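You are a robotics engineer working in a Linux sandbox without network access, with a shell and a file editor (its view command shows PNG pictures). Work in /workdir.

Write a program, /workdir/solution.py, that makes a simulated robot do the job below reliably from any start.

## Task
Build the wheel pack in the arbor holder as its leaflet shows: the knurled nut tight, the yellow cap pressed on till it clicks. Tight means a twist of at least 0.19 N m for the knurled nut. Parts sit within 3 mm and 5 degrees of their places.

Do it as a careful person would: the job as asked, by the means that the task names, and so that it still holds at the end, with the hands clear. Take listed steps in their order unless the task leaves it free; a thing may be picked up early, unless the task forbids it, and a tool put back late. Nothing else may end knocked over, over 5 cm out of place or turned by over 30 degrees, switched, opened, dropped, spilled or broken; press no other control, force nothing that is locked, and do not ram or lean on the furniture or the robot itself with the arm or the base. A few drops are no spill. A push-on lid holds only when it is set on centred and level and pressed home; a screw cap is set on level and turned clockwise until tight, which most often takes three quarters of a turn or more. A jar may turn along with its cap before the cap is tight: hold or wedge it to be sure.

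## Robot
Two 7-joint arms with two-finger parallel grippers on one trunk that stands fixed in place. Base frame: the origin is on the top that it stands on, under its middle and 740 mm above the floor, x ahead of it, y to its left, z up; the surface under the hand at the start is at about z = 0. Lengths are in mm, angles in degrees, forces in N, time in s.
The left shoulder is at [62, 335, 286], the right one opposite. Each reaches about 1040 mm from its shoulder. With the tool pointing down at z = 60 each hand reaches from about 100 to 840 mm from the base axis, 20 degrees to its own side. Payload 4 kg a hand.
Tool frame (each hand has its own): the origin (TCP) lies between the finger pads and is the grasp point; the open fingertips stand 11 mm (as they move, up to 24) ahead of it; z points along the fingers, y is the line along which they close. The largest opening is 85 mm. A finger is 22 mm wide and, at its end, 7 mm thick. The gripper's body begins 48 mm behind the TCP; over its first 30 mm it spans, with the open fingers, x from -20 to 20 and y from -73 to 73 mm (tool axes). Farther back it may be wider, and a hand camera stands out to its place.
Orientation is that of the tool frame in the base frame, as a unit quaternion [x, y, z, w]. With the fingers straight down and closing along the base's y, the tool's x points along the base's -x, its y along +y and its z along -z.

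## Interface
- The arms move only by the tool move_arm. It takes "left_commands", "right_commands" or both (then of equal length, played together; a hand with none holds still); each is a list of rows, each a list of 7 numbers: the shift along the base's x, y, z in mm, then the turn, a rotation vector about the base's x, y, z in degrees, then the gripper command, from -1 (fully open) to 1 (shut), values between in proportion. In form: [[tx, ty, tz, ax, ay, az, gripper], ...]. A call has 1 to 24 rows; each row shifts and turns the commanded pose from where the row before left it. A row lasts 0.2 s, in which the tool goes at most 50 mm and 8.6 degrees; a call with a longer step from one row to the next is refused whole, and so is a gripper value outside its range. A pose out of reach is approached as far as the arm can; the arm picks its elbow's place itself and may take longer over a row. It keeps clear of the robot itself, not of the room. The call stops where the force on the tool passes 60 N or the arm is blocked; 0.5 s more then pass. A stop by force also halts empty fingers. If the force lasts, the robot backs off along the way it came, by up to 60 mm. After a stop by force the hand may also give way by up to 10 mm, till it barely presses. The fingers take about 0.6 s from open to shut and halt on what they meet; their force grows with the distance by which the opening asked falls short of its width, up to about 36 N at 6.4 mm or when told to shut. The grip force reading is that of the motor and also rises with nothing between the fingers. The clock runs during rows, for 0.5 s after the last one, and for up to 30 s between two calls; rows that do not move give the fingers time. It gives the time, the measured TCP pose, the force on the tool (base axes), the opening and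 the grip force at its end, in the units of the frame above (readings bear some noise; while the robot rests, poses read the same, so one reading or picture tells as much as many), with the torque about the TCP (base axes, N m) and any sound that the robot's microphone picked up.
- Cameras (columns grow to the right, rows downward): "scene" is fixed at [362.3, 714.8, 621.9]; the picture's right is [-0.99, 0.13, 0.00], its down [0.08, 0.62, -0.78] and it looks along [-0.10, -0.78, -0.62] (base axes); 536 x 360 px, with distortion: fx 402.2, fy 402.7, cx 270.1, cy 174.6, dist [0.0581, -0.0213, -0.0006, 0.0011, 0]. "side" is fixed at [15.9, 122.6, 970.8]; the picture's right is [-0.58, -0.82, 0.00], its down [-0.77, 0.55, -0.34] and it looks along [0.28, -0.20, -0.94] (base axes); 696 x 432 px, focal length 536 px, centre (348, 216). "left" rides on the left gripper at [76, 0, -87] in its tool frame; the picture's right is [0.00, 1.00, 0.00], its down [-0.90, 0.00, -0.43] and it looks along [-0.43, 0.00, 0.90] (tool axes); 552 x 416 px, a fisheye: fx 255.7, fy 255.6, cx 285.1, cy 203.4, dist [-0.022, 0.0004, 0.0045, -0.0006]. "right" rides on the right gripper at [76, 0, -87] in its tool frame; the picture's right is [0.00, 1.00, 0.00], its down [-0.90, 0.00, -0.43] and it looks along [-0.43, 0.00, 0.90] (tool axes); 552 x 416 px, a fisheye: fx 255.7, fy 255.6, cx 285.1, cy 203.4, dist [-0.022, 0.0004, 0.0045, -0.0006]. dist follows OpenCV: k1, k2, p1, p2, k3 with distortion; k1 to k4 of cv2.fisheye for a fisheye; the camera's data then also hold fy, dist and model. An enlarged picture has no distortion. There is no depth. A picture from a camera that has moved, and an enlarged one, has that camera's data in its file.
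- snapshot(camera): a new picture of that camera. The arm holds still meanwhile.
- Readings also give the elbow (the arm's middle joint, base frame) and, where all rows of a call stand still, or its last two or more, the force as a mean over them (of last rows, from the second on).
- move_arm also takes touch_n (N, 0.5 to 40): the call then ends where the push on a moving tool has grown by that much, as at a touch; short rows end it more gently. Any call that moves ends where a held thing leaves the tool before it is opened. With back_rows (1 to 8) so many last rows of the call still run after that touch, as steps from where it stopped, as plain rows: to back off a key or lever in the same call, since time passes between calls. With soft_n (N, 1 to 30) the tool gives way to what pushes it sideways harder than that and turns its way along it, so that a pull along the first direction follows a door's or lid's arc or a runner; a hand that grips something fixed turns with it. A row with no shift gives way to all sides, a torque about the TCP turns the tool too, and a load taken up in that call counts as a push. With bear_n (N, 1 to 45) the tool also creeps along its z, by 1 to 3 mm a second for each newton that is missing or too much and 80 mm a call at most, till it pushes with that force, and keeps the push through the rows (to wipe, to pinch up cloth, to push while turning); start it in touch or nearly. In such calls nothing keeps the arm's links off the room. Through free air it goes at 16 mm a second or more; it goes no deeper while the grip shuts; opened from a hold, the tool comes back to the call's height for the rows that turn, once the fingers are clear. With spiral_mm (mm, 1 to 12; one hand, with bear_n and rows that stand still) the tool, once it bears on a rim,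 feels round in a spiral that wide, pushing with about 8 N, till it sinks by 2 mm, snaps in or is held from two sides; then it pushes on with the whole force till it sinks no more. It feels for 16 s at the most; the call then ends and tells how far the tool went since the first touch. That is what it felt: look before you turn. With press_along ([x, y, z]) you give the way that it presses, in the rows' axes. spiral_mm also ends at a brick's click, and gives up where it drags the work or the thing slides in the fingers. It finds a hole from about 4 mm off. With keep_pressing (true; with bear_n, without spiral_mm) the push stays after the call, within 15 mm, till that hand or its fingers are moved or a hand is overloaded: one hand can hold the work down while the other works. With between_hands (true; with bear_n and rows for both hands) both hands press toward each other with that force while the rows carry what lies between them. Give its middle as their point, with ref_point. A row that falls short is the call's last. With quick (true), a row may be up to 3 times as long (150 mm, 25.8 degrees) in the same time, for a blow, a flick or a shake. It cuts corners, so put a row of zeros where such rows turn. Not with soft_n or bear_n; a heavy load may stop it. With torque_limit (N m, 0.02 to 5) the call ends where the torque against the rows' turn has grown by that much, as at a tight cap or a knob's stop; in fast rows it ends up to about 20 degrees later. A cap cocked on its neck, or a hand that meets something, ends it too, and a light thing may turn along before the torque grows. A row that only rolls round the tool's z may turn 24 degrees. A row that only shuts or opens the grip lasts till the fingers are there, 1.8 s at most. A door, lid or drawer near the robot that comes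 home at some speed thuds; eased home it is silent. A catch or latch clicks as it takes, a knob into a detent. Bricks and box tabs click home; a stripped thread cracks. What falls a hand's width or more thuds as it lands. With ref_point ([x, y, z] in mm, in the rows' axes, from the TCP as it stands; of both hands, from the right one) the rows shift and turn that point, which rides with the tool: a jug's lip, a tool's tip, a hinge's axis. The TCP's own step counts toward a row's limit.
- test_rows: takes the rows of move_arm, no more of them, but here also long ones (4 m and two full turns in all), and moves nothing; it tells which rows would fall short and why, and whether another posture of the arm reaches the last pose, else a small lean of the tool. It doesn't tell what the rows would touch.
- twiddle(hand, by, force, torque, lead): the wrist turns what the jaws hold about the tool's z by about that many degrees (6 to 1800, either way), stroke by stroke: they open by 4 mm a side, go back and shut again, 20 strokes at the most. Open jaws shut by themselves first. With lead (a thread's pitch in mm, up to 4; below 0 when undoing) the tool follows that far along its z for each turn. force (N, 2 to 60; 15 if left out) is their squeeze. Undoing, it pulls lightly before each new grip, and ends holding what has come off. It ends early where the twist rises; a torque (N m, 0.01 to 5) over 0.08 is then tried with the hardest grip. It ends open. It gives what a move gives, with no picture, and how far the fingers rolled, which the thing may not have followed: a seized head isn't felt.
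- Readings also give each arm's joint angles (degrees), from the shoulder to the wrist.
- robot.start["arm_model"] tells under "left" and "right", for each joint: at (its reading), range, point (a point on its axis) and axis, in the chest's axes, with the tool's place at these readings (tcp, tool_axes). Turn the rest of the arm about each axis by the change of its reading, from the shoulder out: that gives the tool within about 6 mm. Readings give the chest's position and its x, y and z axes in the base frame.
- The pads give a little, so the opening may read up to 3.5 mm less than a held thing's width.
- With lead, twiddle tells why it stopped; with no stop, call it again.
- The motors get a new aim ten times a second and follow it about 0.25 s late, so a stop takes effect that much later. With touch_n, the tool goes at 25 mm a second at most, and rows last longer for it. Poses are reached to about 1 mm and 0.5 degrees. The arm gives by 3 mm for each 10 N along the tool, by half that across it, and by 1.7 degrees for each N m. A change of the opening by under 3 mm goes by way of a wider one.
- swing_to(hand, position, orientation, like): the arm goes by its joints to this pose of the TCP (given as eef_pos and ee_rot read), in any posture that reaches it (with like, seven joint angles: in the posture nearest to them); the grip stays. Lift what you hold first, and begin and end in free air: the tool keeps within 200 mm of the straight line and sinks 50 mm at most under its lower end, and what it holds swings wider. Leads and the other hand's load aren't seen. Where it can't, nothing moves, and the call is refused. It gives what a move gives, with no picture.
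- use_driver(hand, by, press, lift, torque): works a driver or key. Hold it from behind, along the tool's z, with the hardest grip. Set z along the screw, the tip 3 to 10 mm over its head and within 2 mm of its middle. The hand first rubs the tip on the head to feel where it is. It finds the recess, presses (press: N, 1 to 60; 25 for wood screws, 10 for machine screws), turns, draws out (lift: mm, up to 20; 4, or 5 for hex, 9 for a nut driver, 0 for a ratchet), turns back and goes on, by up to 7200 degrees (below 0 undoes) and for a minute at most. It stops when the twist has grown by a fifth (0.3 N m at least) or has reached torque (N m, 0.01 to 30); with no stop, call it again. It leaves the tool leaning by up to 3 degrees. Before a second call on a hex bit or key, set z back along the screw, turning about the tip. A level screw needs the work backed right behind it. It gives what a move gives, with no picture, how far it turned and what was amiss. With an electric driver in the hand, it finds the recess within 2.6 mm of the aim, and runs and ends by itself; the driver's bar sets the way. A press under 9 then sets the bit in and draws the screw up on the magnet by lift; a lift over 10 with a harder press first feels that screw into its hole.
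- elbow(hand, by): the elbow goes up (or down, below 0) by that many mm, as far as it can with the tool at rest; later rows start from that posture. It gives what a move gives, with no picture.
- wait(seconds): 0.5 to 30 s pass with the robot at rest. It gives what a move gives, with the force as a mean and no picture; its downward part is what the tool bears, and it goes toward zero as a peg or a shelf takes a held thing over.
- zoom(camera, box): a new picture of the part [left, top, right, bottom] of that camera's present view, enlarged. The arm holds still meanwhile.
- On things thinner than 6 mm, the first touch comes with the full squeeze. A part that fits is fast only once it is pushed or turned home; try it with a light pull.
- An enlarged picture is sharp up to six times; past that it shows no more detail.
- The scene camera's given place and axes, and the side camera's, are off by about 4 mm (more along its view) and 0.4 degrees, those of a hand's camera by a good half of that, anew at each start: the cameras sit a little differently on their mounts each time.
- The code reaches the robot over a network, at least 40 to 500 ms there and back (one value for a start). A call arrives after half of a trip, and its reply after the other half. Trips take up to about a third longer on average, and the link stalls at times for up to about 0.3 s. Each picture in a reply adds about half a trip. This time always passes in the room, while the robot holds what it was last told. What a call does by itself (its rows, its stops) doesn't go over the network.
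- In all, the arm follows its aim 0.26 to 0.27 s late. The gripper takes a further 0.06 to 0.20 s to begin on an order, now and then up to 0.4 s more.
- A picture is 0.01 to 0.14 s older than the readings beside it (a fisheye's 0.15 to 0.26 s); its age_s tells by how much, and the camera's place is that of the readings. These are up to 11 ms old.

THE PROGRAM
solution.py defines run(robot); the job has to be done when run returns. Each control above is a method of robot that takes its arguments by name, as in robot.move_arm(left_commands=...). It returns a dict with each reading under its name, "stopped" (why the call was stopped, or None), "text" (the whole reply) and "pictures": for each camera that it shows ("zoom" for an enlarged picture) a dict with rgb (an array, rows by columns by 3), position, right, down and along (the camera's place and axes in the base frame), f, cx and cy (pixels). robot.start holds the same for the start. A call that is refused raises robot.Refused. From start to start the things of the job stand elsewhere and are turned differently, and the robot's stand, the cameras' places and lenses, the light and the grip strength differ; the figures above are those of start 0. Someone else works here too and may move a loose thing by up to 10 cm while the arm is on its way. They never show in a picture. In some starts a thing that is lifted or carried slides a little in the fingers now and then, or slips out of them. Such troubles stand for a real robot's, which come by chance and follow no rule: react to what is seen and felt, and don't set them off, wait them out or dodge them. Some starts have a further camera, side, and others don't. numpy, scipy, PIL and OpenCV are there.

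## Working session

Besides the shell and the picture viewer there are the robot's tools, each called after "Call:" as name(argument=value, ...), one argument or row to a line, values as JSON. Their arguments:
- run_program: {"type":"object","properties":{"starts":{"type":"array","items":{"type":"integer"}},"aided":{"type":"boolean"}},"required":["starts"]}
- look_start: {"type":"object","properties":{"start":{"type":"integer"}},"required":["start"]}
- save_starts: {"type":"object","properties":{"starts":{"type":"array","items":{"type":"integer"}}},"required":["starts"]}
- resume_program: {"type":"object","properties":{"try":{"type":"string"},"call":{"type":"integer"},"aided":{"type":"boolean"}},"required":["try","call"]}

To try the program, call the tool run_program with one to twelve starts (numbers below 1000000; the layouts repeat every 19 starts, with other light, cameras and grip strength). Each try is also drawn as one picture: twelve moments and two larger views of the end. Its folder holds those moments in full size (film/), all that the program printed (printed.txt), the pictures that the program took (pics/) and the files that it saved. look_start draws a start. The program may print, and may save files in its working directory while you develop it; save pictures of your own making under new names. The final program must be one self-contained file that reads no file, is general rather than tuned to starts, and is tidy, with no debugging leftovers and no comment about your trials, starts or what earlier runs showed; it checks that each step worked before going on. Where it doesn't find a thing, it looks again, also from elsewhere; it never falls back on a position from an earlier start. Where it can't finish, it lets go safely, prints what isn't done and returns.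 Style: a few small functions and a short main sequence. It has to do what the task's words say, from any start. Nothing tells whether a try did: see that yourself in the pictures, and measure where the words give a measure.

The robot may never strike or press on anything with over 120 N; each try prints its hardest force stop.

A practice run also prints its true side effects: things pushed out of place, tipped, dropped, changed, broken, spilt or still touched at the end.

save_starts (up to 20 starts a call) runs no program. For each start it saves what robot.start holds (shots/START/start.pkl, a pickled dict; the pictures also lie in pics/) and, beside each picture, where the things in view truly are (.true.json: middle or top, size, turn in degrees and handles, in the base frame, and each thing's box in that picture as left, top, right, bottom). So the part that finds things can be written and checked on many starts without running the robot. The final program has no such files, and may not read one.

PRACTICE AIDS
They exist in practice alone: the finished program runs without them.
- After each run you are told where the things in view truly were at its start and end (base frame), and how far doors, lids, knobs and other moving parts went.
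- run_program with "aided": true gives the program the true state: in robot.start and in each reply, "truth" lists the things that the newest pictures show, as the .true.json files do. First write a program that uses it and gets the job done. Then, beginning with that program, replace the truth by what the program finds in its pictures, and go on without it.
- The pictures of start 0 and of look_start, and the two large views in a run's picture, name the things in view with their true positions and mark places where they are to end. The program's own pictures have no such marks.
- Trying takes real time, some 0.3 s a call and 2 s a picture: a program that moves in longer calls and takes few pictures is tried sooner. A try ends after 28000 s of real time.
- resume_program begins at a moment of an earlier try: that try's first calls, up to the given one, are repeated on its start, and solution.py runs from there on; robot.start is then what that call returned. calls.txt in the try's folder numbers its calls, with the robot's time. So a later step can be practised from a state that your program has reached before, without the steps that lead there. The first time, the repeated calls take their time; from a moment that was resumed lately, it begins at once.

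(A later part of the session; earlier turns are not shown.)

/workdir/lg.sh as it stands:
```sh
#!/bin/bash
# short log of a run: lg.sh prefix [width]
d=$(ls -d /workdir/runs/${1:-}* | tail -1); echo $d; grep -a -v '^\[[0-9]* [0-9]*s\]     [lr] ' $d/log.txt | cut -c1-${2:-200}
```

Call:
run_program(
  starts=[57,58,59,60,61,62,63,64,66,72],
  aided=true,
)

```text
start 57: the program ran to its end; ended at 1786 s after 759 calls; force stops 0; side effects: none; picture: runs/024_start57/film.png
truly, at the start (base frame, mm): wheel arbor middle [287.0, 215.0, 23.0], turned 0.0 degrees; blue spacer middle [215.0, 163.0, 15.0], turned -7.0 degrees; wide grinding wheel middle [204.0, -175.0, 30.0], turned -93.0 degrees; black spacer middle [166.0, 47.0, 12.0], turned 24.0 degrees; narrow grinding wheel middle [287.0, -109.0, 28.0], turned -93.0 degrees; red spacer middle [244.0, 339.0, 16.0], turned -75.0 degrees; cup grinding wheel middle [364.0, -178.0, 38.0], turned -93.0 degrees; brass bush middle [148.0, 200.0, 14.0], turned 144.0 degrees; knurled nut middle [417.0, 78.0, 8.0], turned -128.0 degrees; thread cap middle [225.0, -254.0, 9.0], turned -115.0 degrees; wheel pack leaflet middle [579.0, 40.0, 133.0], turned -90.0 degrees; wheel carton middle [628.0, 85.0, 440.0], turned -94.0 degrees; wheel carton middle [624.0, 217.0, 440.0], turned -86.0 degrees; spacer board middle [336.0, 244.0, 13.0], turned -92.0 degrees; wheel carton middle [632.0, 350.0, 440.0], turned -90.0 degrees; wheel board middle [285.0, -144.0, 15.0], turned -93.0 degrees
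truly, at the end (base frame, mm): wheel arbor middle [315.0, 40.0, 114.0], turned -2.0 degrees; blue spacer middle [315.0, 40.0, 72.0], turned 16.0 degrees; wide grinding wheel middle [315.0, 40.0, 85.0], turned -61.0 degrees; black spacer middle [315.0, 40.0, 103.0], turned -2.0 degrees; narrow grinding wheel middle [315.0, 40.0, 119.0], turned -80.0 degrees; red spacer middle [315.0, 40.0, 132.0], turned -48.0 degrees; cup grinding wheel middle [315.0, 40.0, 155.0], turned -117.0 degrees; brass bush middle [315.0, 40.0, 161.0], turned 120.0 degrees; knurled nut middle [315.0, 40.0, 184.0], turned -145.0 degrees; thread cap middle [315.0, 40.0, 204.0], turned -140.0 degrees
The arbor does not show clearly in the fingers.
The arbor is not where it was seen.
The cup wheel needs another grip.
The wheel pack is built.
calls 759 sim 1786s real 3064s mem 322

start 58: the program ran to its end; ended at 1889 s after 722 calls; force stops 0; side effects: none; picture: runs/024_start58/film.png
truly, at the start (base frame, mm): wheel arbor middle [397.0, 259.0, 92.0], turned 50.0 degrees; blue spacer middle [250.0, 56.0, 8.0], turned 150.0 degrees; wide grinding wheel middle [158.0, -177.0, 30.0], turned -108.0 degrees; black spacer middle [201.0, 160.0, 12.0], turned -104.0 degrees; narrow grinding wheel middle [255.0, -135.0, 28.0], turned -108.0 degrees; red spacer middle [488.0, 88.0, 21.0], turned -127.0 degrees; cup grinding wheel middle [312.0, -221.0, 38.0], turned -108.0 degrees; brass bush middle [442.0, -47.0, 14.0], turned 118.0 degrees; knurled nut middle [477.0, 9.0, 8.0], turned -91.0 degrees; thread cap middle [139.0, -95.0, 21.0], turned -133.0 degrees; wheel carton middle [674.0, 168.0, 440.0], turned -86.0 degrees; wheel carton middle [678.0, 35.0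, 440.0], turned -94.0 degrees; spacer board middle [365.0, 155.0, 13.0], turned -90.0 degrees; wheel carton middle [682.0, 300.0, 440.0], turned -90.0 degrees; wheel pack leaflet middle [626.0, -21.0, 133.0], turned -90.0 degrees; wheel board middle [245.0, -168.0, 15.0], turned -108.0 degrees
truly, at the end (base frame, mm): wheel arbor middle [365.0, -10.0, 114.0], turned -2.0 degrees; blue spacer middle [365.0, -10.0, 72.0], turned 121.0 degrees; wide grinding wheel middle [365.0, -10.0, 85.0], turned -65.0 degrees; black spacer middle [365.0, -10.0, 103.0], turned -101.0 degrees; narrow grinding wheel middle [365.0, -10.0, 119.0], turned -71.0 degrees; red spacer middle [365.0, -10.0, 132.0], turned -121.0 degrees; cup grinding wheel middle [365.0, -10.0, 155.0], turned -12.0 degrees; brass bush middle [365.0, -10.0, 161.0], turned 135.0 degrees; knurled nut middle [365.0, -10.0, 184.0], turned -62.0 degrees; thread cap middle [365.0, -10.0, 204.0], turned -83.0 degrees
The cup wheel needs another grip.
The cup wheel is not where it was seen.
The wheel pack is built.
calls 722 sim 1889s real 3000s mem 324

start 59: the program ran to its end; ended at 1618 s after 664 calls; force stops 0; side effects: none; picture: runs/024_start59/film.png
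truly, at the start (base frame, mm): wheel arbor middle [309.0, 239.0, 104.0], turned -69.0 degrees; blue spacer middle [204.0, 28.0, 8.0], turned 46.0 degrees; wide grinding wheel middle [305.0, -305.0, 30.0], turned -68.0 degrees; black spacer middle [458.0, 72.0, 12.0], turned 2.0 degrees; narrow grinding wheel middle [353.0, -210.0, 28.0], turned -68.0 degrees; red spacer middle [242.0, 113.0, 21.0], turned -25.0 degrees; cup grinding wheel middle [452.0, -241.0, 38.0], turned -68.0 degrees; brass bush middle [454.0, -24.0, 14.0], turned -48.0 degrees; knurled nut middle [212.0, 225.0, 20.0], turned 81.0 degrees; thread cap middle [364.0, -116.0, 9.0], turned 173.0 degrees; wheel carton middle [678.0, 35.0, 440.0], turned -94.0 degrees; wheel carton middle [674.0, 167.0, 440.0], turned -86.0 degrees; wheel pack leaflet middle [629.0, -10.0, 133.0], turned -90.0 degrees; wheel carton middle [682.0, 300.0, 440.0], turned -90.0 degrees; wheel board middle [366.0, -243.0, 15.0], turned -68.0 degrees; spacer board middle [279.0, 190.0, 13.0], turned -78.0 degrees
truly, at the end (base frame, mm): wheel arbor middle [365.0, -10.0, 114.0], turned -92.0 degrees; blue spacer middle [365.0, -10.0, 72.0], turned -21.0 degrees; wide grinding wheel middle [365.0, -10.0, 85.0], turned -62.0 degrees; black spacer middle [365.0, -10.0, 103.0], turned -14.0 degrees; narrow grinding wheel middle [365.0, -10.0, 119.0], turned -9.0 degrees; red spacer middle [365.0, -10.0, 132.0], turned -69.0 degrees; cup grinding wheel middle [365.0, -10.0, 155.0], turned -5.0 degrees; brass bush middle [365.0, -10.0, 161.0], turned -68.0 degrees; knurled nut middle [365.0, -10.0, 184.0], turned 24.0 degrees; thread cap middle [365.0, -10.0, 204.0], turned -86.0 degrees
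The red spacer slipped out.
The yellow cap needs another grip.
The wheel pack is built.
calls 664 sim 1618s real 2754s mem 329

start 60: the program ran to its end; ended at 2631 s after 1277 calls; force stops 0; side effects: none; picture: runs/024_start60/film.png
truly, at the start (base frame, mm): wheel arbor middle [254.0, 137.0, 104.0], turned -62.0 degrees; blue spacer middle [249.0, -43.0, 8.0], turned -95.0 degrees; wide grinding wheel middle [196.0, -266.0, 30.0], turned -91.0 degrees; black spacer middle [147.0, -89.0, 12.0], turned 129.0 degrees; narrow grinding wheel middle [277.0, -197.0, 28.0], turned -91.0 degrees; red spacer middle [147.0, 157.0, 9.0], turned 54.0 degrees; cup grinding wheel middle [356.0, -263.0, 38.0], turned -91.0 degrees; brass bush middle [327.0, 255.0, 15.0], turned -1.0 degrees; knurled nut middle [173.0, 54.0, 8.0], turned -174.0 degrees; thread cap middle [348.0, -361.0, 9.0], turned 21.0 degrees; wheel carton middle [628.0, -15.0, 440.0], turned -94.0 degrees; wheel carton middle [624.0, 118.0, 440.0], turned -86.0 degrees; wheel pack leaflet middle [572.0, -65.0, 133.0], turned -88.0 degrees; wheel carton middle [632.0, 250.0, 440.0], turned -90.0 degrees; wheel board middle [277.0, -232.0, 15.0], turned -91.0 degrees; spacer board middle [324.0, 141.0, 13.0], turned -93.0 degrees
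truly, at the end (base frame, mm): wheel arbor middle [418.0, -99.0, 92.0], turned -90.0 degrees; blue spacer middle [418.0, -99.0, 50.0], turned -137.0 degrees; wide grinding wheel middle [418.0, -99.0, 63.0], turned -64.0 degrees; black spacer middle [418.0, -99.0, 81.0], turned 149.0 degrees; narrow grinding wheel middle [277.0, -197.0, 28.0], turned -91.0 degrees; red spacer middle [147.0, 157.0, 9.0], turned 54.0 degrees; cup grinding wheel middle [356.0, -263.0, 38.0], turned -91.0 degrees; brass bush middle [327.0, 255.0, 15.0], turned -1.0 degrees; knurled nut middle [173.0, 54.0, 8.0], turned -174.0 degrees; thread cap middle [348.0, -361.0, 9.0], turned 21.0 degrees
The arbor slipped out.
The blue spacer slipped out.
The black spacer slipped out.
The black spacer is not where it was seen.
The black spacer was not found.
The black spacer was not found.
The black spacer is not where it was seen.
The black spacer was not found.
The black spacer was not found.
The black spacer is not where it was seen.
The black spacer is not where it was seen.
The black spacer was not found.
The black spacer is not where it was seen.
The black spacer was not found.
Not done: black spacer, narrow wheel, red spacer, cup wheel, brass bush, knurled nut, yellow cap
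calls 1277 sim 2631s real 4537s mem 393

start 61: the program ran to its end; ended at 1959 s after 1031 calls; force stops 0; side effects: none; picture: runs/024_start61/film.png
truly, at the start (base frame, mm): wheel arbor middle [531.0, 249.0, 92.0], turned 78.0 degrees; blue spacer middle [427.0, -56.0, 8.0], turned -167.0 degrees; wide grinding wheel middle [303.0, -213.0, 30.0], turned -90.0 degrees; black spacer middle [496.0, -26.0, 12.0], turned -61.0 degrees; narrow grinding wheel middle [384.0, -144.0, 28.0], turned -90.0 degrees; red spacer middle [371.0, 299.0, 9.0], turned -145.0 degrees; cup grinding wheel middle [464.0, -209.0, 38.0], turned -90.0 degrees; brass bush middle [199.0, 240.0, 14.0], turned 79.0 degrees; knurled nut middle [224.0, 80.0, 8.0], turned 178.0 degrees; thread cap middle [212.0, -224.0, 9.0], turned 112.0 degrees; wheel carton middle [674.0, 168.0, 440.0], turned -86.0 degrees; wheel carton middle [678.0, 35.0, 440.0], turned -94.0 degrees; spacer board middle [343.0, 195.0, 13.0], turned -86.0 degrees; wheel pack leaflet middle [629.0, -10.0, 133.0], turned -90.0 degrees; wheel carton middle [682.0, 300.0, 440.0], turned -90.0 degrees; long hose middle [440.0, 365.0, 51.0], turned -90.0 degrees
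truly, at the end (base frame, mm): wheel arbor middle [467.0, 60.0, 92.0], turned 91.0 degrees; blue spacer middle [467.0, 60.0, 50.0], turned 153.0 degrees; wide grinding wheel middle [303.0, -213.0, 30.0], turned -90.0 degrees; black spacer middle [496.0, -26.0, 12.0], turned -61.0 degrees; narrow grinding wheel middle [384.0, -144.0, 28.0], turned -90.0 degrees; red spacer middle [371.0, 299.0, 9.0], turned -145.0 degrees; cup grinding wheel middle [464.0, -209.0, 38.0], turned -90.0 degrees; brass bush middle [199.0, 240.0, 14.0], turned 79.0 degrees; knurled nut middle [224.0, 80.0, 8.0], turned 178.0 degrees; thread cap middle [212.0, -224.0, 9.0], turned 112.0 degrees
The arbor slipped out.
The blue spacer slipped out.
The blue spacer is not where it was seen.
The blue spacer was not found.
The blue spacer was not found.
The blue spacer was not found.
The blue spacer was not found.
The blue spacer was not found.
The blue spacer was not found.
The blue spacer was not found.
The blue spacer was not found.
The blue spacer was not found.
The blue spacer was not found.
Not done: blue spacer, wide wheel, black spacer, narrow wheel, red spacer, cup wheel, brass bush, knurled nut, yellow cap
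calls 1031 sim 1959s real 3781s mem 386

start 62: the program ran to its end; ended at 3363 s after 1708 calls; force stops 0; side effects: none; picture: runs/024_start62/film.png
truly, at the start (base frame, mm): wheel arbor middle [214.0, 133.0, 92.0], turned -63.0 degrees; blue spacer middle [491.0, 167.0, 8.0], turned -102.0 degrees; wide grinding wheel middle [241.0, -137.0, 30.0], turned -91.0 degrees; black spacer middle [278.0, 381.0, 18.0], turned -170.0 degrees; narrow grinding wheel middle [322.0, -68.0, 28.0], turned -91.0 degrees; red spacer middle [216.0, 247.0, 9.0], turned 125.0 degrees; cup grinding wheel middle [401.0, -134.0, 38.0], turned -91.0 degrees; brass bush middle [379.0, 161.0, 14.0], turned -146.0 degrees; knurled nut middle [285.0, 23.0, 8.0], turned -88.0 degrees; thread cap middle [357.0, 5.0, 9.0], turned 152.0 degrees; wheel board middle [321.0, -103.0, 15.0], turned -91.0 degrees; wheel carton middle [678.0, 135.0, 440.0], turned -94.0 degrees; wheel carton middle [674.0, 267.0, 440.0], turned -86.0 degrees; wheel pack leaflet middle [629.0, 90.0, 133.0], turned -90.0 degrees; spacer board middle [382.0, 289.0, 13.0], turned -89.0 degrees
truly, at the end (base frame, mm): wheel arbor middle [195.0, 116.0, 92.0], turned 178.0 degrees; blue spacer middle [196.0, 117.0, 50.0], turned -146.0 degrees; wide grinding wheel middle [195.0, 117.0, 63.0], turned 179.0 degrees; black spacer middle [196.0, 117.0, 81.0], turned 46.0 degrees; narrow grinding wheel middle [195.0, 116.0, 97.0], turned -180.0 degrees; red spacer middle [195.0, 116.0, 110.0], turned -120.0 degrees; cup grinding wheel middle [195.0, 117.0, 133.0], turned -151.0 degrees; brass bush middle [195.0, 117.0, 139.0], turned 70.0 degrees; knurled nut middle [285.0, 23.0,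 8.0], turned -88.0 degrees; thread cap middle [357.0, 5.0, 9.0], turned 152.0 degrees
The arbor slipped out.
The blue spacer slipped out.
The wide wheel slipped out.
The black spacer slipped out.
The black spacer slipped out.
The black spacer slipped out.
The red spacer slipped out.
The cup wheel slipped out.
The brass bush slipped out.
The brass bush is not where it was seen.
The brass bush was not found.
The brass bush was not found.
The brass bush was not found.
The brass bush was not found.
The brass bush was not found.
The brass bush was not found.
The brass bush was not found.
The brass bush was not found.
The brass bush was not found.
The brass bush was not found.
Not done: brass bush, knurled nut, yellow cap
calls 1708 sim 3362s real 5301s mem 391

start 63: the program ran to its end; ended at 2952 s after 1422 calls; force stops 0; side effects: ch green nozzle tipped; ch green nozzle was pushed out of place; picture: runs/024_start63/film.png
truly, at the start (base frame, mm): wheel arbor middle [352.0, 287.0, 23.0], turned 0.0 degrees; blue spacer middle [238.0, 79.0, 14.0], turned 134.0 degrees; wide grinding wheel middle [290.0, -335.0, 30.0], turned -90.0 degrees; black spacer middle [473.0, -115.0, 12.0], turned -9.0 degrees; narrow grinding wheel middle [370.0, -265.0, 28.0], turned -90.0 degrees; red spacer middle [353.0, -181.0, 9.0], turned -126.0 degrees; cup grinding wheel middle [450.0, -330.0, 38.0], turned -90.0 degrees; brass bush middle [199.0, -3.0, 14.0], turned 140.0 degrees; knurled nut middle [241.0, -119.0, 8.0], turned -63.0 degrees; thread cap middle [296.0, -401.0, 9.0], turned 124.0 degrees; wheel carton middle [678.0, -65.0, 440.0], turned -94.0 degrees; wheel carton middle [674.0, 67.0, 440.0], turned -86.0 degrees; wheel pack leaflet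 middle [629.0, -110.0, 133.0], turned -90.0 degrees; wheel carton middle [682.0, 200.0, 440.0], turned -90.0 degrees; wheel board middle [370.0, -300.0, 15.0], turned -90.0 degrees; spacer board middle [376.0, 86.0, 13.0], turned -91.0 degrees
truly, at the end (base frame, mm): wheel arbor middle [469.0, -77.0, 92.0], turned 120.0 degrees; blue spacer middle [469.0, -77.0, 50.0], turned -68.0 degrees; wide grinding wheel middle [469.0, -77.0, 63.0], turned -115.0 degrees; black spacer middle [469.0, -77.0, 81.0], turned 5.0 degrees; narrow grinding wheel middle [370.0, -265.0, 28.0], turned -90.0 degrees; red spacer middle [353.0, -181.0, 9.0], turned -126.0 degrees; cup grinding wheel middle [450.0, -330.0, 38.0], turned -90.0 degrees; brass bush middle [199.0, -3.0, 14.0], turned 140.0 degrees; knurled nut middle [241.0, -119.0, 8.0], turned -63.0 degrees; thread cap middle [296.0, -401.0, 9.0], turned 124.0 degrees
The arbor needs another grip.
The arbor is not where it was seen.
The blue spacer slipped out.
The wide wheel slipped out.
The black spacer slipped out.
The black spacer is not where it was seen.
The black spacer is not where it was seen.
The black spacer is not where it was seen.
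The black spacer is not where it was seen.
The black spacer was not found.
The black spacer is not where it was seen.
The black spacer was not found.
The black spacer is not where it was seen.
The black spacer was not found.
The black spacer is not where it was seen.
The black spacer was not found.
Not done: black spacer, narrow wheel, red spacer, cup wheel, brass bush, knurled nut, yellow cap
calls 1422 sim 2952s real 5163s mem 387

start 64: the program ran to its end; ended at 2293 s after 971 calls; force stops 0; side effects: wp bush was dropped, not set down; wp black was dropped, not set down; wp wide was dropped, not set down; wp arbor was dropped, not set down; wp cup was dropped, not set down; picture: runs/024_start64/film.png
truly, at the start (base frame, mm): wheel arbor middle [510.0, 401.0, 17.0], turned -178.0 degrees; blue spacer middle [281.0, 91.0, 8.0], turned 14.0 degrees; wide grinding wheel middle [189.0, -194.0, 30.0], turned -107.0 degrees; black spacer middle [228.0, 285.0, 12.0], turned 166.0 degrees; narrow grinding wheel middle [286.0, -151.0, 28.0], turned -107.0 degrees; red spacer middle [364.0, 177.0, 21.0], turned 102.0 degrees; cup grinding wheel middle [343.0, -236.0, 38.0], turned -107.0 degrees; brass bush middle [479.0, 74.0, 14.0], turned -7.0 degrees; knurled nut middle [338.0, 70.0, 8.0], turned 177.0 degrees; thread cap middle [216.0, -38.0, 9.0], turned 95.0 degrees; wheel carton middle [678.0, 35.0, 440.0], turned -94.0 degrees; wheel carton middle [674.0, 167.0, 440.0], turned -86.0 degrees; spacer board middle [386.0, 189.0, 13.0], turned -91.0 degrees; wheel pack leaflet middle [630.0, -26.0, 133.0], turned -90.0 degrees; wheel carton middle [682.0, 300.0, 440.0], turned -90.0 degrees; wheel board middle [276.0, -184.0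, 15.0], turned -107.0 degrees
truly, at the end (base frame, mm): wheel arbor middle [365.0, -10.0, 114.0], turned 88.0 degrees; blue spacer middle [365.0, -10.0, 72.0], turned -10.0 degrees; wide grinding wheel middle [365.0, -10.0, 85.0], turned -107.0 degrees; black spacer middle [365.0, -10.0, 103.0], turned 166.0 degrees; narrow grinding wheel middle [365.0, -10.0, 119.0], turned -69.0 degrees; red spacer middle [365.0, -10.0, 132.0], turned 45.0 degrees; cup grinding wheel middle [365.0, -10.0, 155.0], turned -44.0 degrees; brass bush middle [365.0, -10.0, 161.0], turned -107.0 degrees; knurled nut middle [365.0, -10.0, 184.0], turned 146.0 degrees; thread cap middle [365.0, -10.0, 204.0], turned 120.0 degrees
The arbor needs another grip.
The arbor is not where it was seen.
The arbor does not show clearly in the fingers.
The arbor needs another grip.
The blue spacer slipped out.
The wide wheel slipped out.
The black spacer slipped out.
The narrow wheel slipped out.
The cup wheel slipped out.
The brass bush slipped out.
The brass bush needs another grip.
The knurled nut slipped out.
The wheel pack is built.
calls 971 sim 2292s real 3859s mem 329

start 66: the program ran to its end; ended at 2278 s after 1214 calls; force stops 0; side effects: none; picture: runs/024_start66/film.png
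truly, at the start (base frame, mm): wheel arbor middle [411.0, 288.0, 104.0], turned -101.0 degrees; blue spacer middle [438.0, -46.0, 8.0], turned 125.0 degrees; wide grinding wheel middle [227.0, -250.0, 30.0], turned -80.0 degrees; black spacer middle [204.0, 56.0, 12.0], turned -56.0 degrees; narrow grinding wheel middle [293.0, -167.0, 28.0], turned -80.0 degrees; red spacer middle [420.0, 30.0, 16.0], turned 54.0 degrees; cup grinding wheel middle [384.0, -217.0, 38.0], turned -80.0 degrees; brass bush middle [215.0, 269.0, 14.0], turned -33.0 degrees; knurled nut middle [189.0, 199.0, 8.0], turned 170.0 degrees; thread cap middle [267.0, 50.0, 9.0], turned -35.0 degrees; spacer board middle [373.0, 214.0, 13.0], turned -88.0 degrees; wheel pack leaflet middle [630.0, 18.0, 133.0], turned -91.0 degrees; wheel carton middle [674.0, 167.0, 440.0], turned -86.0 degrees; long hose middle [440.0, 365.0, 51.0], turned -90.0 degrees; wheel carton middle [678.0, 35.0, 440.0], turned -94.0 degrees; medium hose middle [380.0, 365.0, 42.0], turned -90.0 degrees
truly, at the end (base frame, mm): wheel arbor middle [476.0, -77.0, 92.0], turned 149.0 degrees; blue spacer middle [476.0, -76.0, 50.0], turned 90.0 degrees; wide grinding wheel middle [476.0, -77.0, 63.0], turned -160.0 degrees; black spacer middle [476.0, -76.0, 81.0], turned -123.0 degrees; narrow grinding wheel middle [476.0, -76.0, 97.0], turned -110.0 degrees; red spacer middle [420.0, 30.0, 16.0], turned 54.0 degrees; cup grinding wheel middle [384.0, -217.0, 38.0], turned -80.0 degrees; brass bush middle [215.0, 269.0, 14.0], turned -33.0 degrees; knurled nut middle [189.0, 199.0, 8.0], turned 170.0 degrees; thread cap middle [267.0, 50.0, 9.0], turned -35.0 degrees
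The arbor slipped out.
The blue spacer slipped out.
The wide wheel slipped out.
The black spacer slipped out.
The narrow wheel slipped out.
The narrow wheel is not where it was seen.
The narrow wheel was not found.
The narrow wheel was not found.
The narrow wheel was not found.
The narrow wheel was not found.
The narrow wheel was not found.
The narrow wheel was not found.
The narrow wheel was not found.
The narrow wheel was not found.
The narrow wheel was not found.
The narrow wheel was not found.
Not done: narrow wheel, red spacer, cup wheel, brass bush, knurled nut, yellow cap
calls 1214 sim 2278s real 4077s mem 392

start 72: the program ran to its end; ended at 3379 s after 1635 calls; force stops 0; side effects: wp black was dropped, not set down; wp arbor was dropped, not set down; wp wide was dropped, not set down; picture: runs/024_start72/film.png
truly, at the start (base frame, mm): wheel arbor middle [415.0, 254.0, 104.0], turned 102.0 degrees; blue spacer middle [295.0, 271.0, 14.0], turned -34.0 degrees; wide grinding wheel middle [187.0, -243.0, 30.0], turned -93.0 degrees; black spacer middle [300.0, -1.0, 12.0], turned 56.0 degrees; narrow grinding wheel middle [271.0, -177.0, 28.0], turned -93.0 degrees; red spacer middle [428.0, 20.0, 9.0], turned 88.0 degrees; cup grinding wheel middle [347.0, -246.0, 38.0], turned -93.0 degrees; brass bush middle [417.0, 95.0, 19.0], turned -13.0 degrees; knurled nut middle [201.0, 95.0, 8.0], turned -150.0 degrees; thread cap middle [429.0, -22.0, 9.0], turned 23.0 degrees; wheel carton middle [678.0, 35.0, 440.0], turned -94.0 degrees; wheel carton middle [674.0, 167.0, 440.0], turned -86.0 degrees; wheel board middle [269.0, -212.0, 15.0], turned -93.0 degrees; wheel pack leaflet middle [629.0, -10.0, 133.0], turned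 -90.0 degrees; spacer board middle [383.0, 190.0, 13.0], turned -83.0 degrees; wheel carton middle [682.0, 300.0, 440.0], turned -90.0 degrees
truly, at the end (base frame, mm): wheel arbor middle [365.0, -10.0, 114.0], turned -90.0 degrees; blue spacer middle [365.0, -10.0, 72.0], turned -110.0 degrees; wide grinding wheel middle [365.0, -10.0, 85.0], turned -91.0 degrees; black spacer middle [365.0, -10.0, 103.0], turned 74.0 degrees; narrow grinding wheel middle [365.0, -9.0, 119.0], turned -45.0 degrees; red spacer middle [428.0, 17.0, 9.0], turned 75.0 degrees; cup grinding wheel middle [347.0, -246.0, 38.0], turned -93.0 degrees; brass bush middle [417.0, 95.0, 19.0], turned -13.0 degrees; knurled nut middle [201.0, 95.0, 8.0], turned -150.0 degrees; thread cap middle [425.0, -10.0, 9.0], turned 33.0 degrees
The arbor slipped out.
There is no room to grip the red spacer.
The hand met something beside the yellow cap.
The wide wheel slipped out.
The black spacer slipped out.
The narrow wheel slipped out.
There is no room to grip the red spacer.
There is no room to grip the red spacer.
There is no room to grip the red spacer.
There is no room to grip the red spacer.
There is no room to grip the red spacer.
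There is no room to grip the red spacer.
There is no room to grip the red spacer.
There is no room to grip the red spacer.
There is no room to grip the red spacer.
There is no room to grip the red spacer.
There is no room to grip the red spacer.
There is no room to grip the red spacer.
Not done: red spacer, cup wheel, brass bush, knurled nut, yellow cap
calls 1635 sim 3379s real 5664s mem 389
```

```bash
cd /workdir && rm dev/patch.py; for s in 60 61 66; do echo "### $s"; n=$(grep -an 'TWIST drop' runs/024_start$s/log.txt | tail -1 | cut -d: -f1); sed -n "$((n-5)),$((n+22))p" runs/024_start$s/log.txt | cut -c1-230; done
```

```text
### 60
[326 768s]     l swing   [315.0, -59.0, 276.1] F [-0.4, 0.1, -0.3] M [0.01, 0.02, 0.01] w 31.5 [ 56  23  -1  84   0  73 -27]  
[327 770s]     l move_ 1x[ -0.5  -0.1 -23.9   0.2   0.2   0.2]  [313.8, -58.6, 252.1] F [0.1, 1.3, -1.4] M [-0.02, -0.01, 0.0] w 31.5   
[329 771s] hold [ 0.4 -0.  24.2] axis [  -0.   -0. -100.] score 0.69 change 0.4 [314.1 -58.7 228.1] tilt 0.3 yaw 60.5 TRUE [314.0, -59.0, 228.0] 0 69.0
[329 771s] over; low [314.6 -59.1 163.2]
[330 775s]     l move_ 10x[  0.8  -0.6 -39.1   0.1  -0.3  -0.4]  [315.2, -60.6, 212.7] F [-0.4, -0.5, -0.7] M [-0.02, 0.0, 0.0] w 31.5   
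[330 775s] TWIST drop black spacer [315.6 -60.8 188.5]
[331 777s]     l move_ 5x[0. 0. 0. 0. 0. 0.]  [315.3, -60.4, 213.7] F [0.4, 0.6, 0.4] M [-0.05, 0.03, 0.02] w 45.8   
[332 778s]     l move_ 1x[-0.6  1.5  0.5  0.   0.1  0.2]  [314.4, -58.9, 213.6] F [0.1, -1.4, -0.2] M [-0.12, 0.01, 0.01] w 11.6   
[332 778s] slid, short 50.4
[333 780s]     l move_ 5x[ 0.   0.  38.6  0.   0.   0. ]  [314.3, -58.8, 252.7] F [1.1, 0.7, -8.0] M [0.02, 0.03, 0.02] w 11.6   
[334 782s]     l move_ 2x[ 0.   0.  23.5  0.   0.   0. ]  [314.6, -59.5, 276.2] F [1.0, 0.7, -8.1] M [0.03, 0.02, -0.03] w 11.6   
[335 784s]     l swing   [314.7, -60.0, 276.0] F [-0.1, -0.1, -8.5] M [0.04, -0.03, 0.01] w 11.6 [ 58  23   2  83  -1  74 -41]  
[336 785s]     l move_ 1x[ -0.2   0.8 -23.8  -0.3  -0.2   0.4]  [314.1, -58.3, 251.2] F [-0.2, 0.1, -8.0] M [0.04, 0.0, 0.03] w 11.6   
[338 787s] measure_hold FAILED the black spacer slipped out
[338 787s] bring_over FAILED the black spacer slipped out
[338 787s] insert FAILED the black spacer slipped out
[338 787s] fit FAILED the black spacer slipped out
[339 789s]     l move_ 2x[ 0.   0.  24.5  0.   0.   0. ]  [314.2, -58.2, 276.6] F [0.6, -0.6, -8.1] M [0.01, 0.04, -0.02] w 11.6   
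[339 789s] set_down black spacer
[340 791s]     l swing   [418.0, -97.4, 275.4] F [0.6, -0.1, -7.4] M [0.06, 0.03, -0.01] w 11.6 [ 49  36  -1  62   0  82 -20]  
[341 796s]     l move_ 8x[  -0.4   -0.4 -227.2    0.2   -0.2    0.1]  [417.3, -98.7, 191.6] F [0.1, -0.2, -4.9] M [0.04, 0.04, -0.02] w 11.6  STOP stopped in row 4 (left hand): the force on the tool changed by as much as was asked
[342 797s]     l move_ 3x[0. 0. 0. 0. 0. 0.]  [417.1, -98.4, 191.7] F [0.8, -0.3, -0.4] M [-0.01, -0.02, 0.01] w 40.1   
[343 799s]     l move_ 5x[ 0.   0.  71.1  0.   0.   0. ]  [417.1, -97.8, 262.6] F [-0.8, -0.3, 0.6] M [0.03, -0.06, 0.02] w 40.1   
[343 799s] ===== fit black spacer real 1422s mem 327
[343 799s] plan black spacer left cost 1.4 lean 30 tcp [-7.3 -0.  15.7] open 44 z [ 38.  32. -87.] x [67. 56. 50.] 5.7s
[344 804s]     l move_ 3x[0. 0. 0. 0. 0. 0.]  [417.0, -97.8, 262.3] F [0.2, -0.1, -0.7] M [-0.01, 0.0, -0.03] w 85.1   
[345 808s]     l swing   [351.7, 15.4, 240.1] F [-0.5, 0.1, 0.3] M [-0.03, -0.03, -0.01] w 85.1 [ 41   7  -1 117 -12  34  27]  
[348 814s]     l swing   [412.7, -107.6, 274.3] F [0.0, 0.6, 0.0] M [-0.02, -0.02, 0.02] w 85.1 [54 39 -2 57  8 87 64]  
### 61
[194 435s] hold [-5.3  0.  19.8] axis [  -0.   -0. -100.] score 0.71 change 1.3 [364.3  -9.7 223. ] tilt 0.1 yaw 59.9 TRUE [364.0, -10.0, 223.0] 1 74.0
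[194 435s] over; low [369.9 -12.5 163.3]
[195 438s]     l move_ 10x[  1.   -0.1 -38.5  -0.1   0.    0.3]  [370.8, -12.4, 204.9] F [0.6, -0.2, -0.5] M [0.0, 0.01, -0.02] w 31.3   
[196 440s]     l move_ 4x[  0.   0. -12.   0.   0.   0.]  [370.6, -12.9, 197.5] F [0.6, 0.1, 0.2] M [0.01, 0.0, 0.0] w 30.7  STOP stopped in row 4 (left hand): the force on the tool changed by as much as was asked; the c 
[197 441s]     l move_ 4x[  0.   0. -12.   0.   0.   0.]  [370.7, -12.9, 197.1] F [-0.2, 0.9, -0.2] M [0.03, 0.01, -0.02] w 30.7  STOP stopped in row 3 (left hand): the force on the tool changed by as much as was asked; the c 
[197 441s] TWIST drop blue spacer [366.1 -10.2 177.3]
[198 443s]     l move_ 5x[0. 0. 0. 0. 0. 0.]  [371.8, -12.7, 197.2] F [-0.2, -0.6, 0.4] M [0.01, -0.01, -0.01] w 46.5   ['heard: thud']
[199 445s]     l move_ 4x[  0.   0. -12.   0.   0.   0.]  [372.1, -14.0, 197.0] F [0.7, -1.1, 4.0] M [0.0, 0.06, 0.03] w 11.7  STOP stopped in row 3 (left hand): the force on the tool changed by as much as was asked; the c 
[199 445s] slid, short 33.7
[200 447s]     l move_ 6x[ 0.   0.  46.3  0.   0.   0. ]  [370.9, -11.9, 241.7] F [0.0, 1.2, -5.8] M [0.0, -0.04, 0.01] w 11.7   
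[201 448s]     l move_ 1x[-1.  -0.6  1.6 -0.1  0.   0.2]  [369.9, -13.2, 243.8] F [0.4, 0.3, -6.4] M [0.0, -0.03, 0.0] w 11.7   
[203 449s] measure_hold FAILED the blue spacer slipped out
[203 449s] bring_over FAILED the blue spacer slipped out
[203 449s] insert FAILED the blue spacer slipped out
[203 449s] fit FAILED the blue spacer slipped out
[204 450s]     l move_ 2x[ 0.   0.  23.8  0.   0.   0. ]  [369.0, -13.0, 266.6] F [0.6, 0.2, -5.6] M [0.0, -0.06, 0.01] w 11.7   
[204 450s] set_down blue spacer
[205 452s]     l swing   [473.1, 57.9, 266.9] F [0.1, -0.5, -6.9] M [-0.04, -0.04, 0.01] w 11.7 [33 27  0 78  0 75 -3]  
[206 457s]     l move_ 8x[  -0.5   -0.6 -227.6   -0.    -0.1    0.1]  [472.5, 56.0, 175.0] F [0.8, 0.2, -4.5] M [0.0, -0.07, 0.02] w 11.7  STOP stopped in row 4 (left hand): the force on the tool changed by as much as was asked; t
[207 459s]     l move_ 3x[0. 0. 0. 0. 0. 0.]  [472.4, 56.2, 174.9] F [-0.5, -0.2, 0.7] M [-0.02, -0.04, -0.03] w 39.8   
[208 461s]     l move_ 6x[ 0.   0.  87.9  0.   0.   0. ]  [472.3, 57.5, 263.0] F [-0.4, 0.3, 0.4] M [0.05, -0.03, -0.05] w 39.8   
[208 461s] ===== fit blue spacer real 918s mem 333
[208 461s] plan blue spacer left cost 2.1 lean 40 tcp [-9.4 -0.  15.7] open 44 z [ 32.  56. -77.] x [39. 66. 64.] 3.9s
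[209 466s]     l move_ 3x[0. 0. 0. 0. 0. 0.]  [472.9, 58.1, 262.8] F [0.3, -0.3, 0.2] M [0.02, -0.03, 0.0] w 84.9   
[210 469s]     l swing   [476.8, 44.7, 274.0] F [-0.3, 0.8, 0.3] M [-0.03, -0.02, 0.0] w 84.9 [36 34 -1 66  4 87 23]  
[213 477s]     l swing   [476.5, 73.3, 274.2] F [0.0, 0.2, -0.4] M [-0.02, -0.06, -0.02] w 84.9 [ 27  26   2  79  -9  76 -84]  
[215 478s] inspect FAILED the blue spacer is not where it was seen 0.24 0.00
[215 478s] pick FAILED the blue spacer is not where it was seen
### 66
[376 812s]     l swing   [365.4, -9.5, 261.3] F [-0.2, 0.1, -1.1] M [-0.01, 0.0, 0.02] w 50.0 [  48   22    0   87    0   71 -108]  
[377 813s]     l move_ 1x[ -0.4  -0.4 -25.8   0.1  -0.1   0.1]  [365.2, -9.5, 236.4] F [-0.4, 0.1, -0.5] M [-0.03, -0.03, -0.02] w 50.0   
[379 814s] hold [-0.1  0.  15.5] axis [  -0.   -0. -100.] score 0.76 change 0.4 [365.1  -9.5 221.4] tilt 0.1 yaw 60.0 TRUE [365.0, -10.0, 222.0] 1 86.0
[379 814s] over; low [365.  -10.  162.5]
[380 818s]     l move_ 11x[ -0.2  -0.6 -40.4   0.1  -0.1   0.1]  [364.4, -11.5, 194.6] F [-0.4, -0.2, -0.9] M [0.01, 0.01, 0.04] w 50.0   
[380 818s] TWIST drop narrow wheel [364.5 -11.5 179.1]
[381 820s]     l move_ 5x[0. 0. 0. 0. 0. 0.]  [364.4, -11.4, 194.5] F [0.0, 0.5, 0.5] M [-0.02, -0.02, 0.04] w 64.1   
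[382 821s]     l move_ 1x[ 0.6  1.5  1.9 -0.3  0.3 -0.4]  [365.1, -9.9, 196.9] F [-0.5, 0.7, 2.1] M [0.05, 0.0, 0.05] w 11.7   
[382 821s] slid, short 34.4
[383 823s]     l move_ 5x[ 0.   0.  38.6  0.   0.   0. ]  [365.6, -9.4, 234.8] F [-0.9, 0.1, -8.4] M [0.0, -0.02, -0.02] w 11.7   
[384 824s]     l move_ 1x[-0.6 -0.6  0.7  0.2 -0.   0.4]  [364.9, -9.7, 235.2] F [-0.2, 1.0, -9.0] M [0.0, -0.01, -0.01] w 11.7   
[386 825s] measure_hold FAILED the narrow wheel slipped out
[386 825s] bring_over FAILED the narrow wheel slipped out
[386 825s] insert FAILED the narrow wheel slipped out
[386 825s] fit FAILED the narrow wheel slipped out
[387 826s]     l move_ 2x[ 0.   0.  26.1  0.   0.   0. ]  [364.1, -9.5, 262.7] F [0.0, 0.2, -9.2] M [-0.01, 0.0, 0.01] w 11.7   
[387 826s] set_down narrow wheel
[388 829s]     l swing   [462.3, -84.9, 267.2] F [0.2, -0.6, -8.2] M [-0.06, 0.11, 0.01] w 11.7 [ 60  37   2  66  25  77 -94]  
[389 834s]     l move_ 8x[   0.1   -0.3 -227.2   -0.    -0.1   -0.2]  [463.4, -85.0, 175.1] F [0.9, 0.4, -4.9] M [-0.01, 0.01, 0.0] w 11.7  STOP stopped in row 4 (left hand): the force on the tool changed by as much as was asked; 
[390 836s]     l move_ 3x[0. 0. 0. 0. 0. 0.]  [462.9, -85.0, 174.9] F [-0.5, -0.2, 0.5] M [-0.01, -0.02, 0.04] w 58.0   
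[391 837s]     l move_ 6x[ 0.   0.  87.6  0.   0.   0. ]  [463.1, -84.2, 261.9] F [-0.1, -0.1, -0.1] M [-0.01, 0.02, -0.02] w 58.0   
[391 837s] ===== fit narrow wheel real 1518s mem 329
[391 837s] plan narrow wheel left cost 1.1 lean 30 tcp [-6.1 -0.  14.5] open 62 z [  -8.   -4. -100.] x [-86. -50.   9.] 0.6s
[392 840s]     l move_ 3x[0. 0. 0. 0. 0. 0.]  [462.7, -84.1, 261.7] F [-0.3, -0.1, -0.2] M [-0.01, -0.01, 0.01] w 85.3   
[393 841s]     l swing   [340.9, -127.8, 240.7] F [0.1, -0.2, 0.4] M [0.02, -0.05, -0.01] w 85.3 [  72   34    0   77   24   72 -100]  
[396 845s]     l swing   [471.4, -68.2, 274.3] F [0.4, 0.1, -0.2] M [0.02, -0.03, -0.01] w 85.3 [  41   35    2   64   -8   77 -118]  
[398 846s] inspect FAILED the narrow wheel is not where it was seen 0.13 0.01
[398 846s] pick FAILED the narrow wheel is not where it was seen
```

```bash
cd /workdir && ./lg.sh 024_start72 200 | grep -av ' find \(cup\|wide\|narrow\|blue\|brass\|knurled\|black\)' | head -90
```

```text
/workdir/runs/024_start72
[11 32s] holder [364.9  -9.6   0. ] 0.71
[20 59s] calib left [364.8  -9.6   0. ] [0.  0.  0.2] [ 0.2 -0.2  1.7  0.   0.  -0. ]
[30 88s] calib right [364.7  -9.7   0. ] [0. 0. 0.] [ 0.1 -0.7 -3.5  0.   0.2 -0.4]
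[87 160s] find arbor 0.55 [414.7 254.3 103.5] tilt 0.1 yaw 62.8 TRUE [415.0, 254.0, 104.0] 0 12.0 101s
[87 160s] find red spacer 0.65 [426.8  20.    9.8] tilt 1.5 yaw 6.2 TRUE [428.0, 20.0, 9.0] 0 88.0 4s
[87 160s] find yellow cap 0.68 [428.5 -22.    8.7] tilt 0.6 yaw 39.1 TRUE [429.0, -22.0, 9.0] 0 23.0 12s
[87 160s] plan black spacer left cost 2.3 lean 30 tcp [-8.8 -0.  21.3] open 44 z [ 49.  12. -86.] x [84. 21. 50.] 10.4s
[87 160s] plan red spacer left cost 11.0 lean -15 tcp [ 3.8  0.  26.1] open 44 z [-28.  -4. -96.] x [ 95.  10. -28.] 32.3s
[87 160s] plan red spacer left cost 8.8 lean -0 tcp [ 5.   0.  26.6] open 39.0 z [  -2.   -2. -100.] x [99. 11. -2.] 30.9s
[96 213s] inspect red spacer 0.72 0.72 [427.3  20.3   8.7] tilt 0.1 yaw 4.1 TRUE [428.0, 20.0, 9.0] 0 88.0
[96 213s] plan red spacer left cost 9.5 lean -0 tcp [ 0.   0.  26.6] open 44 z [  -0.    0. -100.] x [100.   7.  -0.] 28.6s
[108 243s] gripped hover score 0.86 shift [ 0.  -0.4  0. ]
[112 250s] hold [ 0.1  0.  26.3] axis [   0.    0. -100.] score 0.73 change 0.2 [428.2  19.5 248.3] tilt 0.1 yaw 4.2 TRUE [429.0, 20.0, 249.0] 0 88.0
[112 250s] set_down red spacer
[112 250s] TWIST drop red spacer [428.2  19.5 248.3]
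[120 276s] plan None 4.3s
[120 276s] plan None 4.8s
[120 276s] plan yellow cap left cost 2.7 lean 15 tcp [-4.  -0.  20.9] open 31.0 z [-26.  -1. -97.] x [-97.   2.  26.] 4.2s
[128 309s] inspect yellow cap 0.76 0.76 [428.6 -21.5   9.7] tilt 0.5 yaw 38.3 TRUE [429.0, -22.0, 9.0] 0 23.0
[128 309s] plan yellow cap left cost 2.7 lean -0 tcp [ 0.   0.  21.5] open 31.0 z [  -1.    1. -100.] x [100.  -3.  -1.] 1.6s
[140 339s] gripped hover score 0.77 shift [ 0.5 -0.4  0. ]
[144 346s] hold [-0.7  0.  24.8] axis [  -0.   -0. -100.] score 0.63 change 0.4 [425.7 -20.8 248.4] tilt 0.6 yaw 88.3 TRUE [425.0, -21.0, 248.0] 0 24.0
[144 346s] set_down yellow cap
[144 346s] TWIST drop yellow cap [425.7 -20.8 248.4]
[153 372s] ===== fit arbor real 837s mem 327
[153 372s] plan arbor left cost 0.0 lean -0 tcp [  0.   -0.  115.4] open 31.8 z [   0.    0. -100.] x [73. 68.  0.] 4.4s
[160 386s] inspect arbor 0.61 0.61 [414.2 254.4 103.6] tilt 0.3 yaw 12.5 TRUE [415.0, 254.0, 104.0] 0 12.0
[160 386s] plan arbor left cost 0.0 lean -0 tcp [  0.    0.  115.4] open 31.8 z [  -0.    1. -100.] x [-22.  98.   1.] 2.5s
[170 408s] gripped hover score 0.61 shift [ 0.4 -0.1  0. ]
[174 413s] hold [ -1.3   0.  114.5] axis [   0.6   -0.  -100. ] score 0.57 change 0.5 [413.8 253.3 243.8] tilt 0.2 yaw 12.5 TRUE [414.0, 254.0, 244.0] 0 12.0
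[174 413s] TWIST drop arbor [413.6 253.2 187.8]
[180 425s] measure_hold FAILED the arbor slipped out
[180 425s] bring_over FAILED the arbor slipped out
[180 425s] insert FAILED the arbor slipped out
[180 425s] fit FAILED the arbor slipped out
[181 427s] ===== fit arbor real 896s mem 327
[181 427s] relocate arbor [365.1  -7.8 213.5]
[189 444s] seat False 0.04 0.04 [ 0.7  0.2 -1.7] [365.5  -9.4 112.3] tilt 0.0 yaw 0.2 TRUE [293.0, 227.0, 28.0] 98 11.0
[197 460s] on pack False None 23s
[224 502s] find arbor 0.31 [ 546.7 -120.6   89. ] tilt 19.6 yaw 64.1 TRUE [293.0, 227.0, 28.0] 98 11.0 9s
[310 619s] find arbor 0.67 [293.1 227.5  28.3] tilt 98.4 yaw 22.7 TRUE [293.0, 227.0, 28.0] 98 11.0 40s
[310 619s] find red spacer 0.64 [427.4  18.    9.5] tilt 1.0 yaw 88.6 TRUE [428.0, 18.0, 9.0] 0 75.0 1s
[310 619s] find yellow cap 0.67 [424.5 -10.4  10.2] tilt 1.6 yaw 10.0 TRUE [425.0, -10.0, 9.0] 0 33.0 3s
[310 619s] plan arbor right cost 4.9 lean 48 tcp [-15.    5.4  34.3] open 31.8 z [ 71.  40. -58.] x [-68.  14. -72.] 2.1s
[318 671s] inspect arbor 0.59 0.59 [292.6 227.6  28.1] tilt 98.4 yaw 10.9 TRUE [293.0, 227.0, 28.0] 98 11.0
[318 671s] plan arbor right cost 5.7 lean 48 tcp [-15.7   2.8  34.3] open 31.8 z [ 71.  40. -58.] x [-68.  15. -72.] 2.3s
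[329 702s] gripped hover score 0.53 shift [ 0.5 -1.   0. ]
[333 707s] hold [-13.8  -0.   36. ] axis [ 74.   -0.  -67.3] score 0.37 change 0.6 [293.6 228.4 167.6] tilt 97.9 yaw 67.1 TRUE [294.0, 228.0, 168.0] 98 11.0
[337 725s] hold [-13.3  -0.   36.3] axis [ 73.7  -0.  -67.6] score 0.43 change 1.0 [366.9  -9.4 152.7] tilt 0.3 yaw 0.0 TRUE [366.0, -9.0, 152.0] 0 1.0
[337 725s] over; low [347.2  -6.6  92.4]
[348 741s] slid, short 0.1
[359 767s] seat True 0.49 0.49 [-0.4 -0.7 -0.1] [364.2 -10.4 113.9] tilt 0.0 yaw 0.0 TRUE [365.0, -10.0, 114.0] 0 0.0
[359 767s] plan black spacer right cost 2.4 lean 30 tcp [-7.3 -0.  21.7] open 44 z [ 49.  -7. -87.] x [ 86. -12.  50.] 2.8s
[359 767s] plan None 8.9s
[359 767s] plan None 5.4s
[359 767s] plan None 4.9s
[369 811s] inspect red spacer 0.67 0.67 [427.4  17.6   9.1] tilt 0.4 yaw 86.1 TRUE [428.0, 18.0, 9.0] 0 75.0
[369 811s] plan None 8.1s
[369 811s] pick FAILED there is no room to grip the red spacer
[369 811s] move_aside FAILED there is no room to grip the red spacer
[369 811s] plan None 7.7s
[369 811s] plan None 4.1s
[369 811s] plan yellow cap left cost 6.1 lean -15 tcp [ 5.6  0.  20.7] open 31.0 z [-23.  -1. -97.] x [ 97.  -0. -23.] 4.4s
[376 841s] inspect yellow cap 0.69 0.68 [424.2 -10.3   9.7] tilt 3.4 yaw 89.3 TRUE [425.0, -10.0, 9.0] 0 33.0
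[376 841s] plan yellow cap left cost 10.2 lean -15 tcp [ 4.   0.  20.9] open 31.0 z [-31.  -2. -95.] x [ 95.  -2. -31.] 4.8s
[386 873s] grip FAILED the hand met something beside the yellow cap
[386 873s] pick FAILED the hand met something beside the yellow cap
[386 873s] move_aside FAILED the hand met something beside the yellow cap
[387 877s] ===== fit blue spacer real 1581s mem 383
[387 877s] plan blue spacer left cost 2.5 lean 48 tcp [-10.9  -0.   20.3] open 44 z [-46.  12. -88.] x [-51.  77.  37.] 1.3s
[394 891s] inspect blue spacer 0.76 0.76 [294.5 271.5  14.8] tilt 29.9 yaw 87.4 TRUE [295.0, 271.0, 14.0] 30 56.0
[394 891s] plan blue spacer left cost 2.4 lean 48 tcp [-10.9  -0.   20.3] open 44 z [-41.  17. -90.] x [-46.  81.  36.] 1.2s
[404 918s] gripped hover score 0.83 shift [0.2 0.3 0. ]
[408 924s] hold [-6.9  0.  22.1] axis [ 74.3  -0.  -66.9] score 0.73 change 0.3 [295.1 272.3 255.7] tilt 29.8 yaw 42.6 TRUE [295.0, 272.0, 255.0] 31 58.0
[412 931s] hold [-7.1  0.  22. ] axis [ 76.1  -0.  -64.9] score 0.70 change 0.8 [365.   -7.5 225.2] tilt 1.8 yaw 45.5 TRUE [365.0, -7.0, 225.0] 2 60.0
[412 931s] over; low [356.2 -18.3  93.2]
[419 943s] TWIST drop blue spacer [364.7 -10.8 124.5]
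[421 946s] slid, short 48.1
[431 970s] seat True 0.57 0.57 [ 0.  -0.4  0. ] [364.8 -10.   71.5] tilt 0.0 yaw 0.2 TRUE [365.0, -10.0, 72.0] 0 70.0
[431 970s] ===== fit wide wheel real 1728s mem 383
[431 970s] plan wide wheel left cost 2.2 lean 40 tcp [-6.5 -0.  10.7] open 72 z [-62. -17. -77.] x [-73. -23.  64.] 5.1s
[440 997s] inspect wide wheel 0.79 0.79 [ 186.8 -242.5   29.9] tilt 0.3 yaw 87.3 TRUE [187.0, -243.0, 30.0] 0 87.0
[440 997s] plan wide wheel left cost 2.3 lean 40 tcp [-6.5 -0.  10.7] open 72 z [-62. -19. -76.] x [-73. -23.  65.] 2.3s
[451 1030s] gripped hover score 0.75 shift [0.1 0.1 0. ]
[453 1036s] TWIST drop wide wheel [ 188.7 -243.9  247.7]
[457 1041s] measure_hold FAILED the wide wheel slipped out
[457 1041s] pick FAILED the wide wheel slipped out
[457 1041s] fit FAILED the wide wheel slipped out
[457 1041s] ===== fit wide wheel real 1833s mem 383
```

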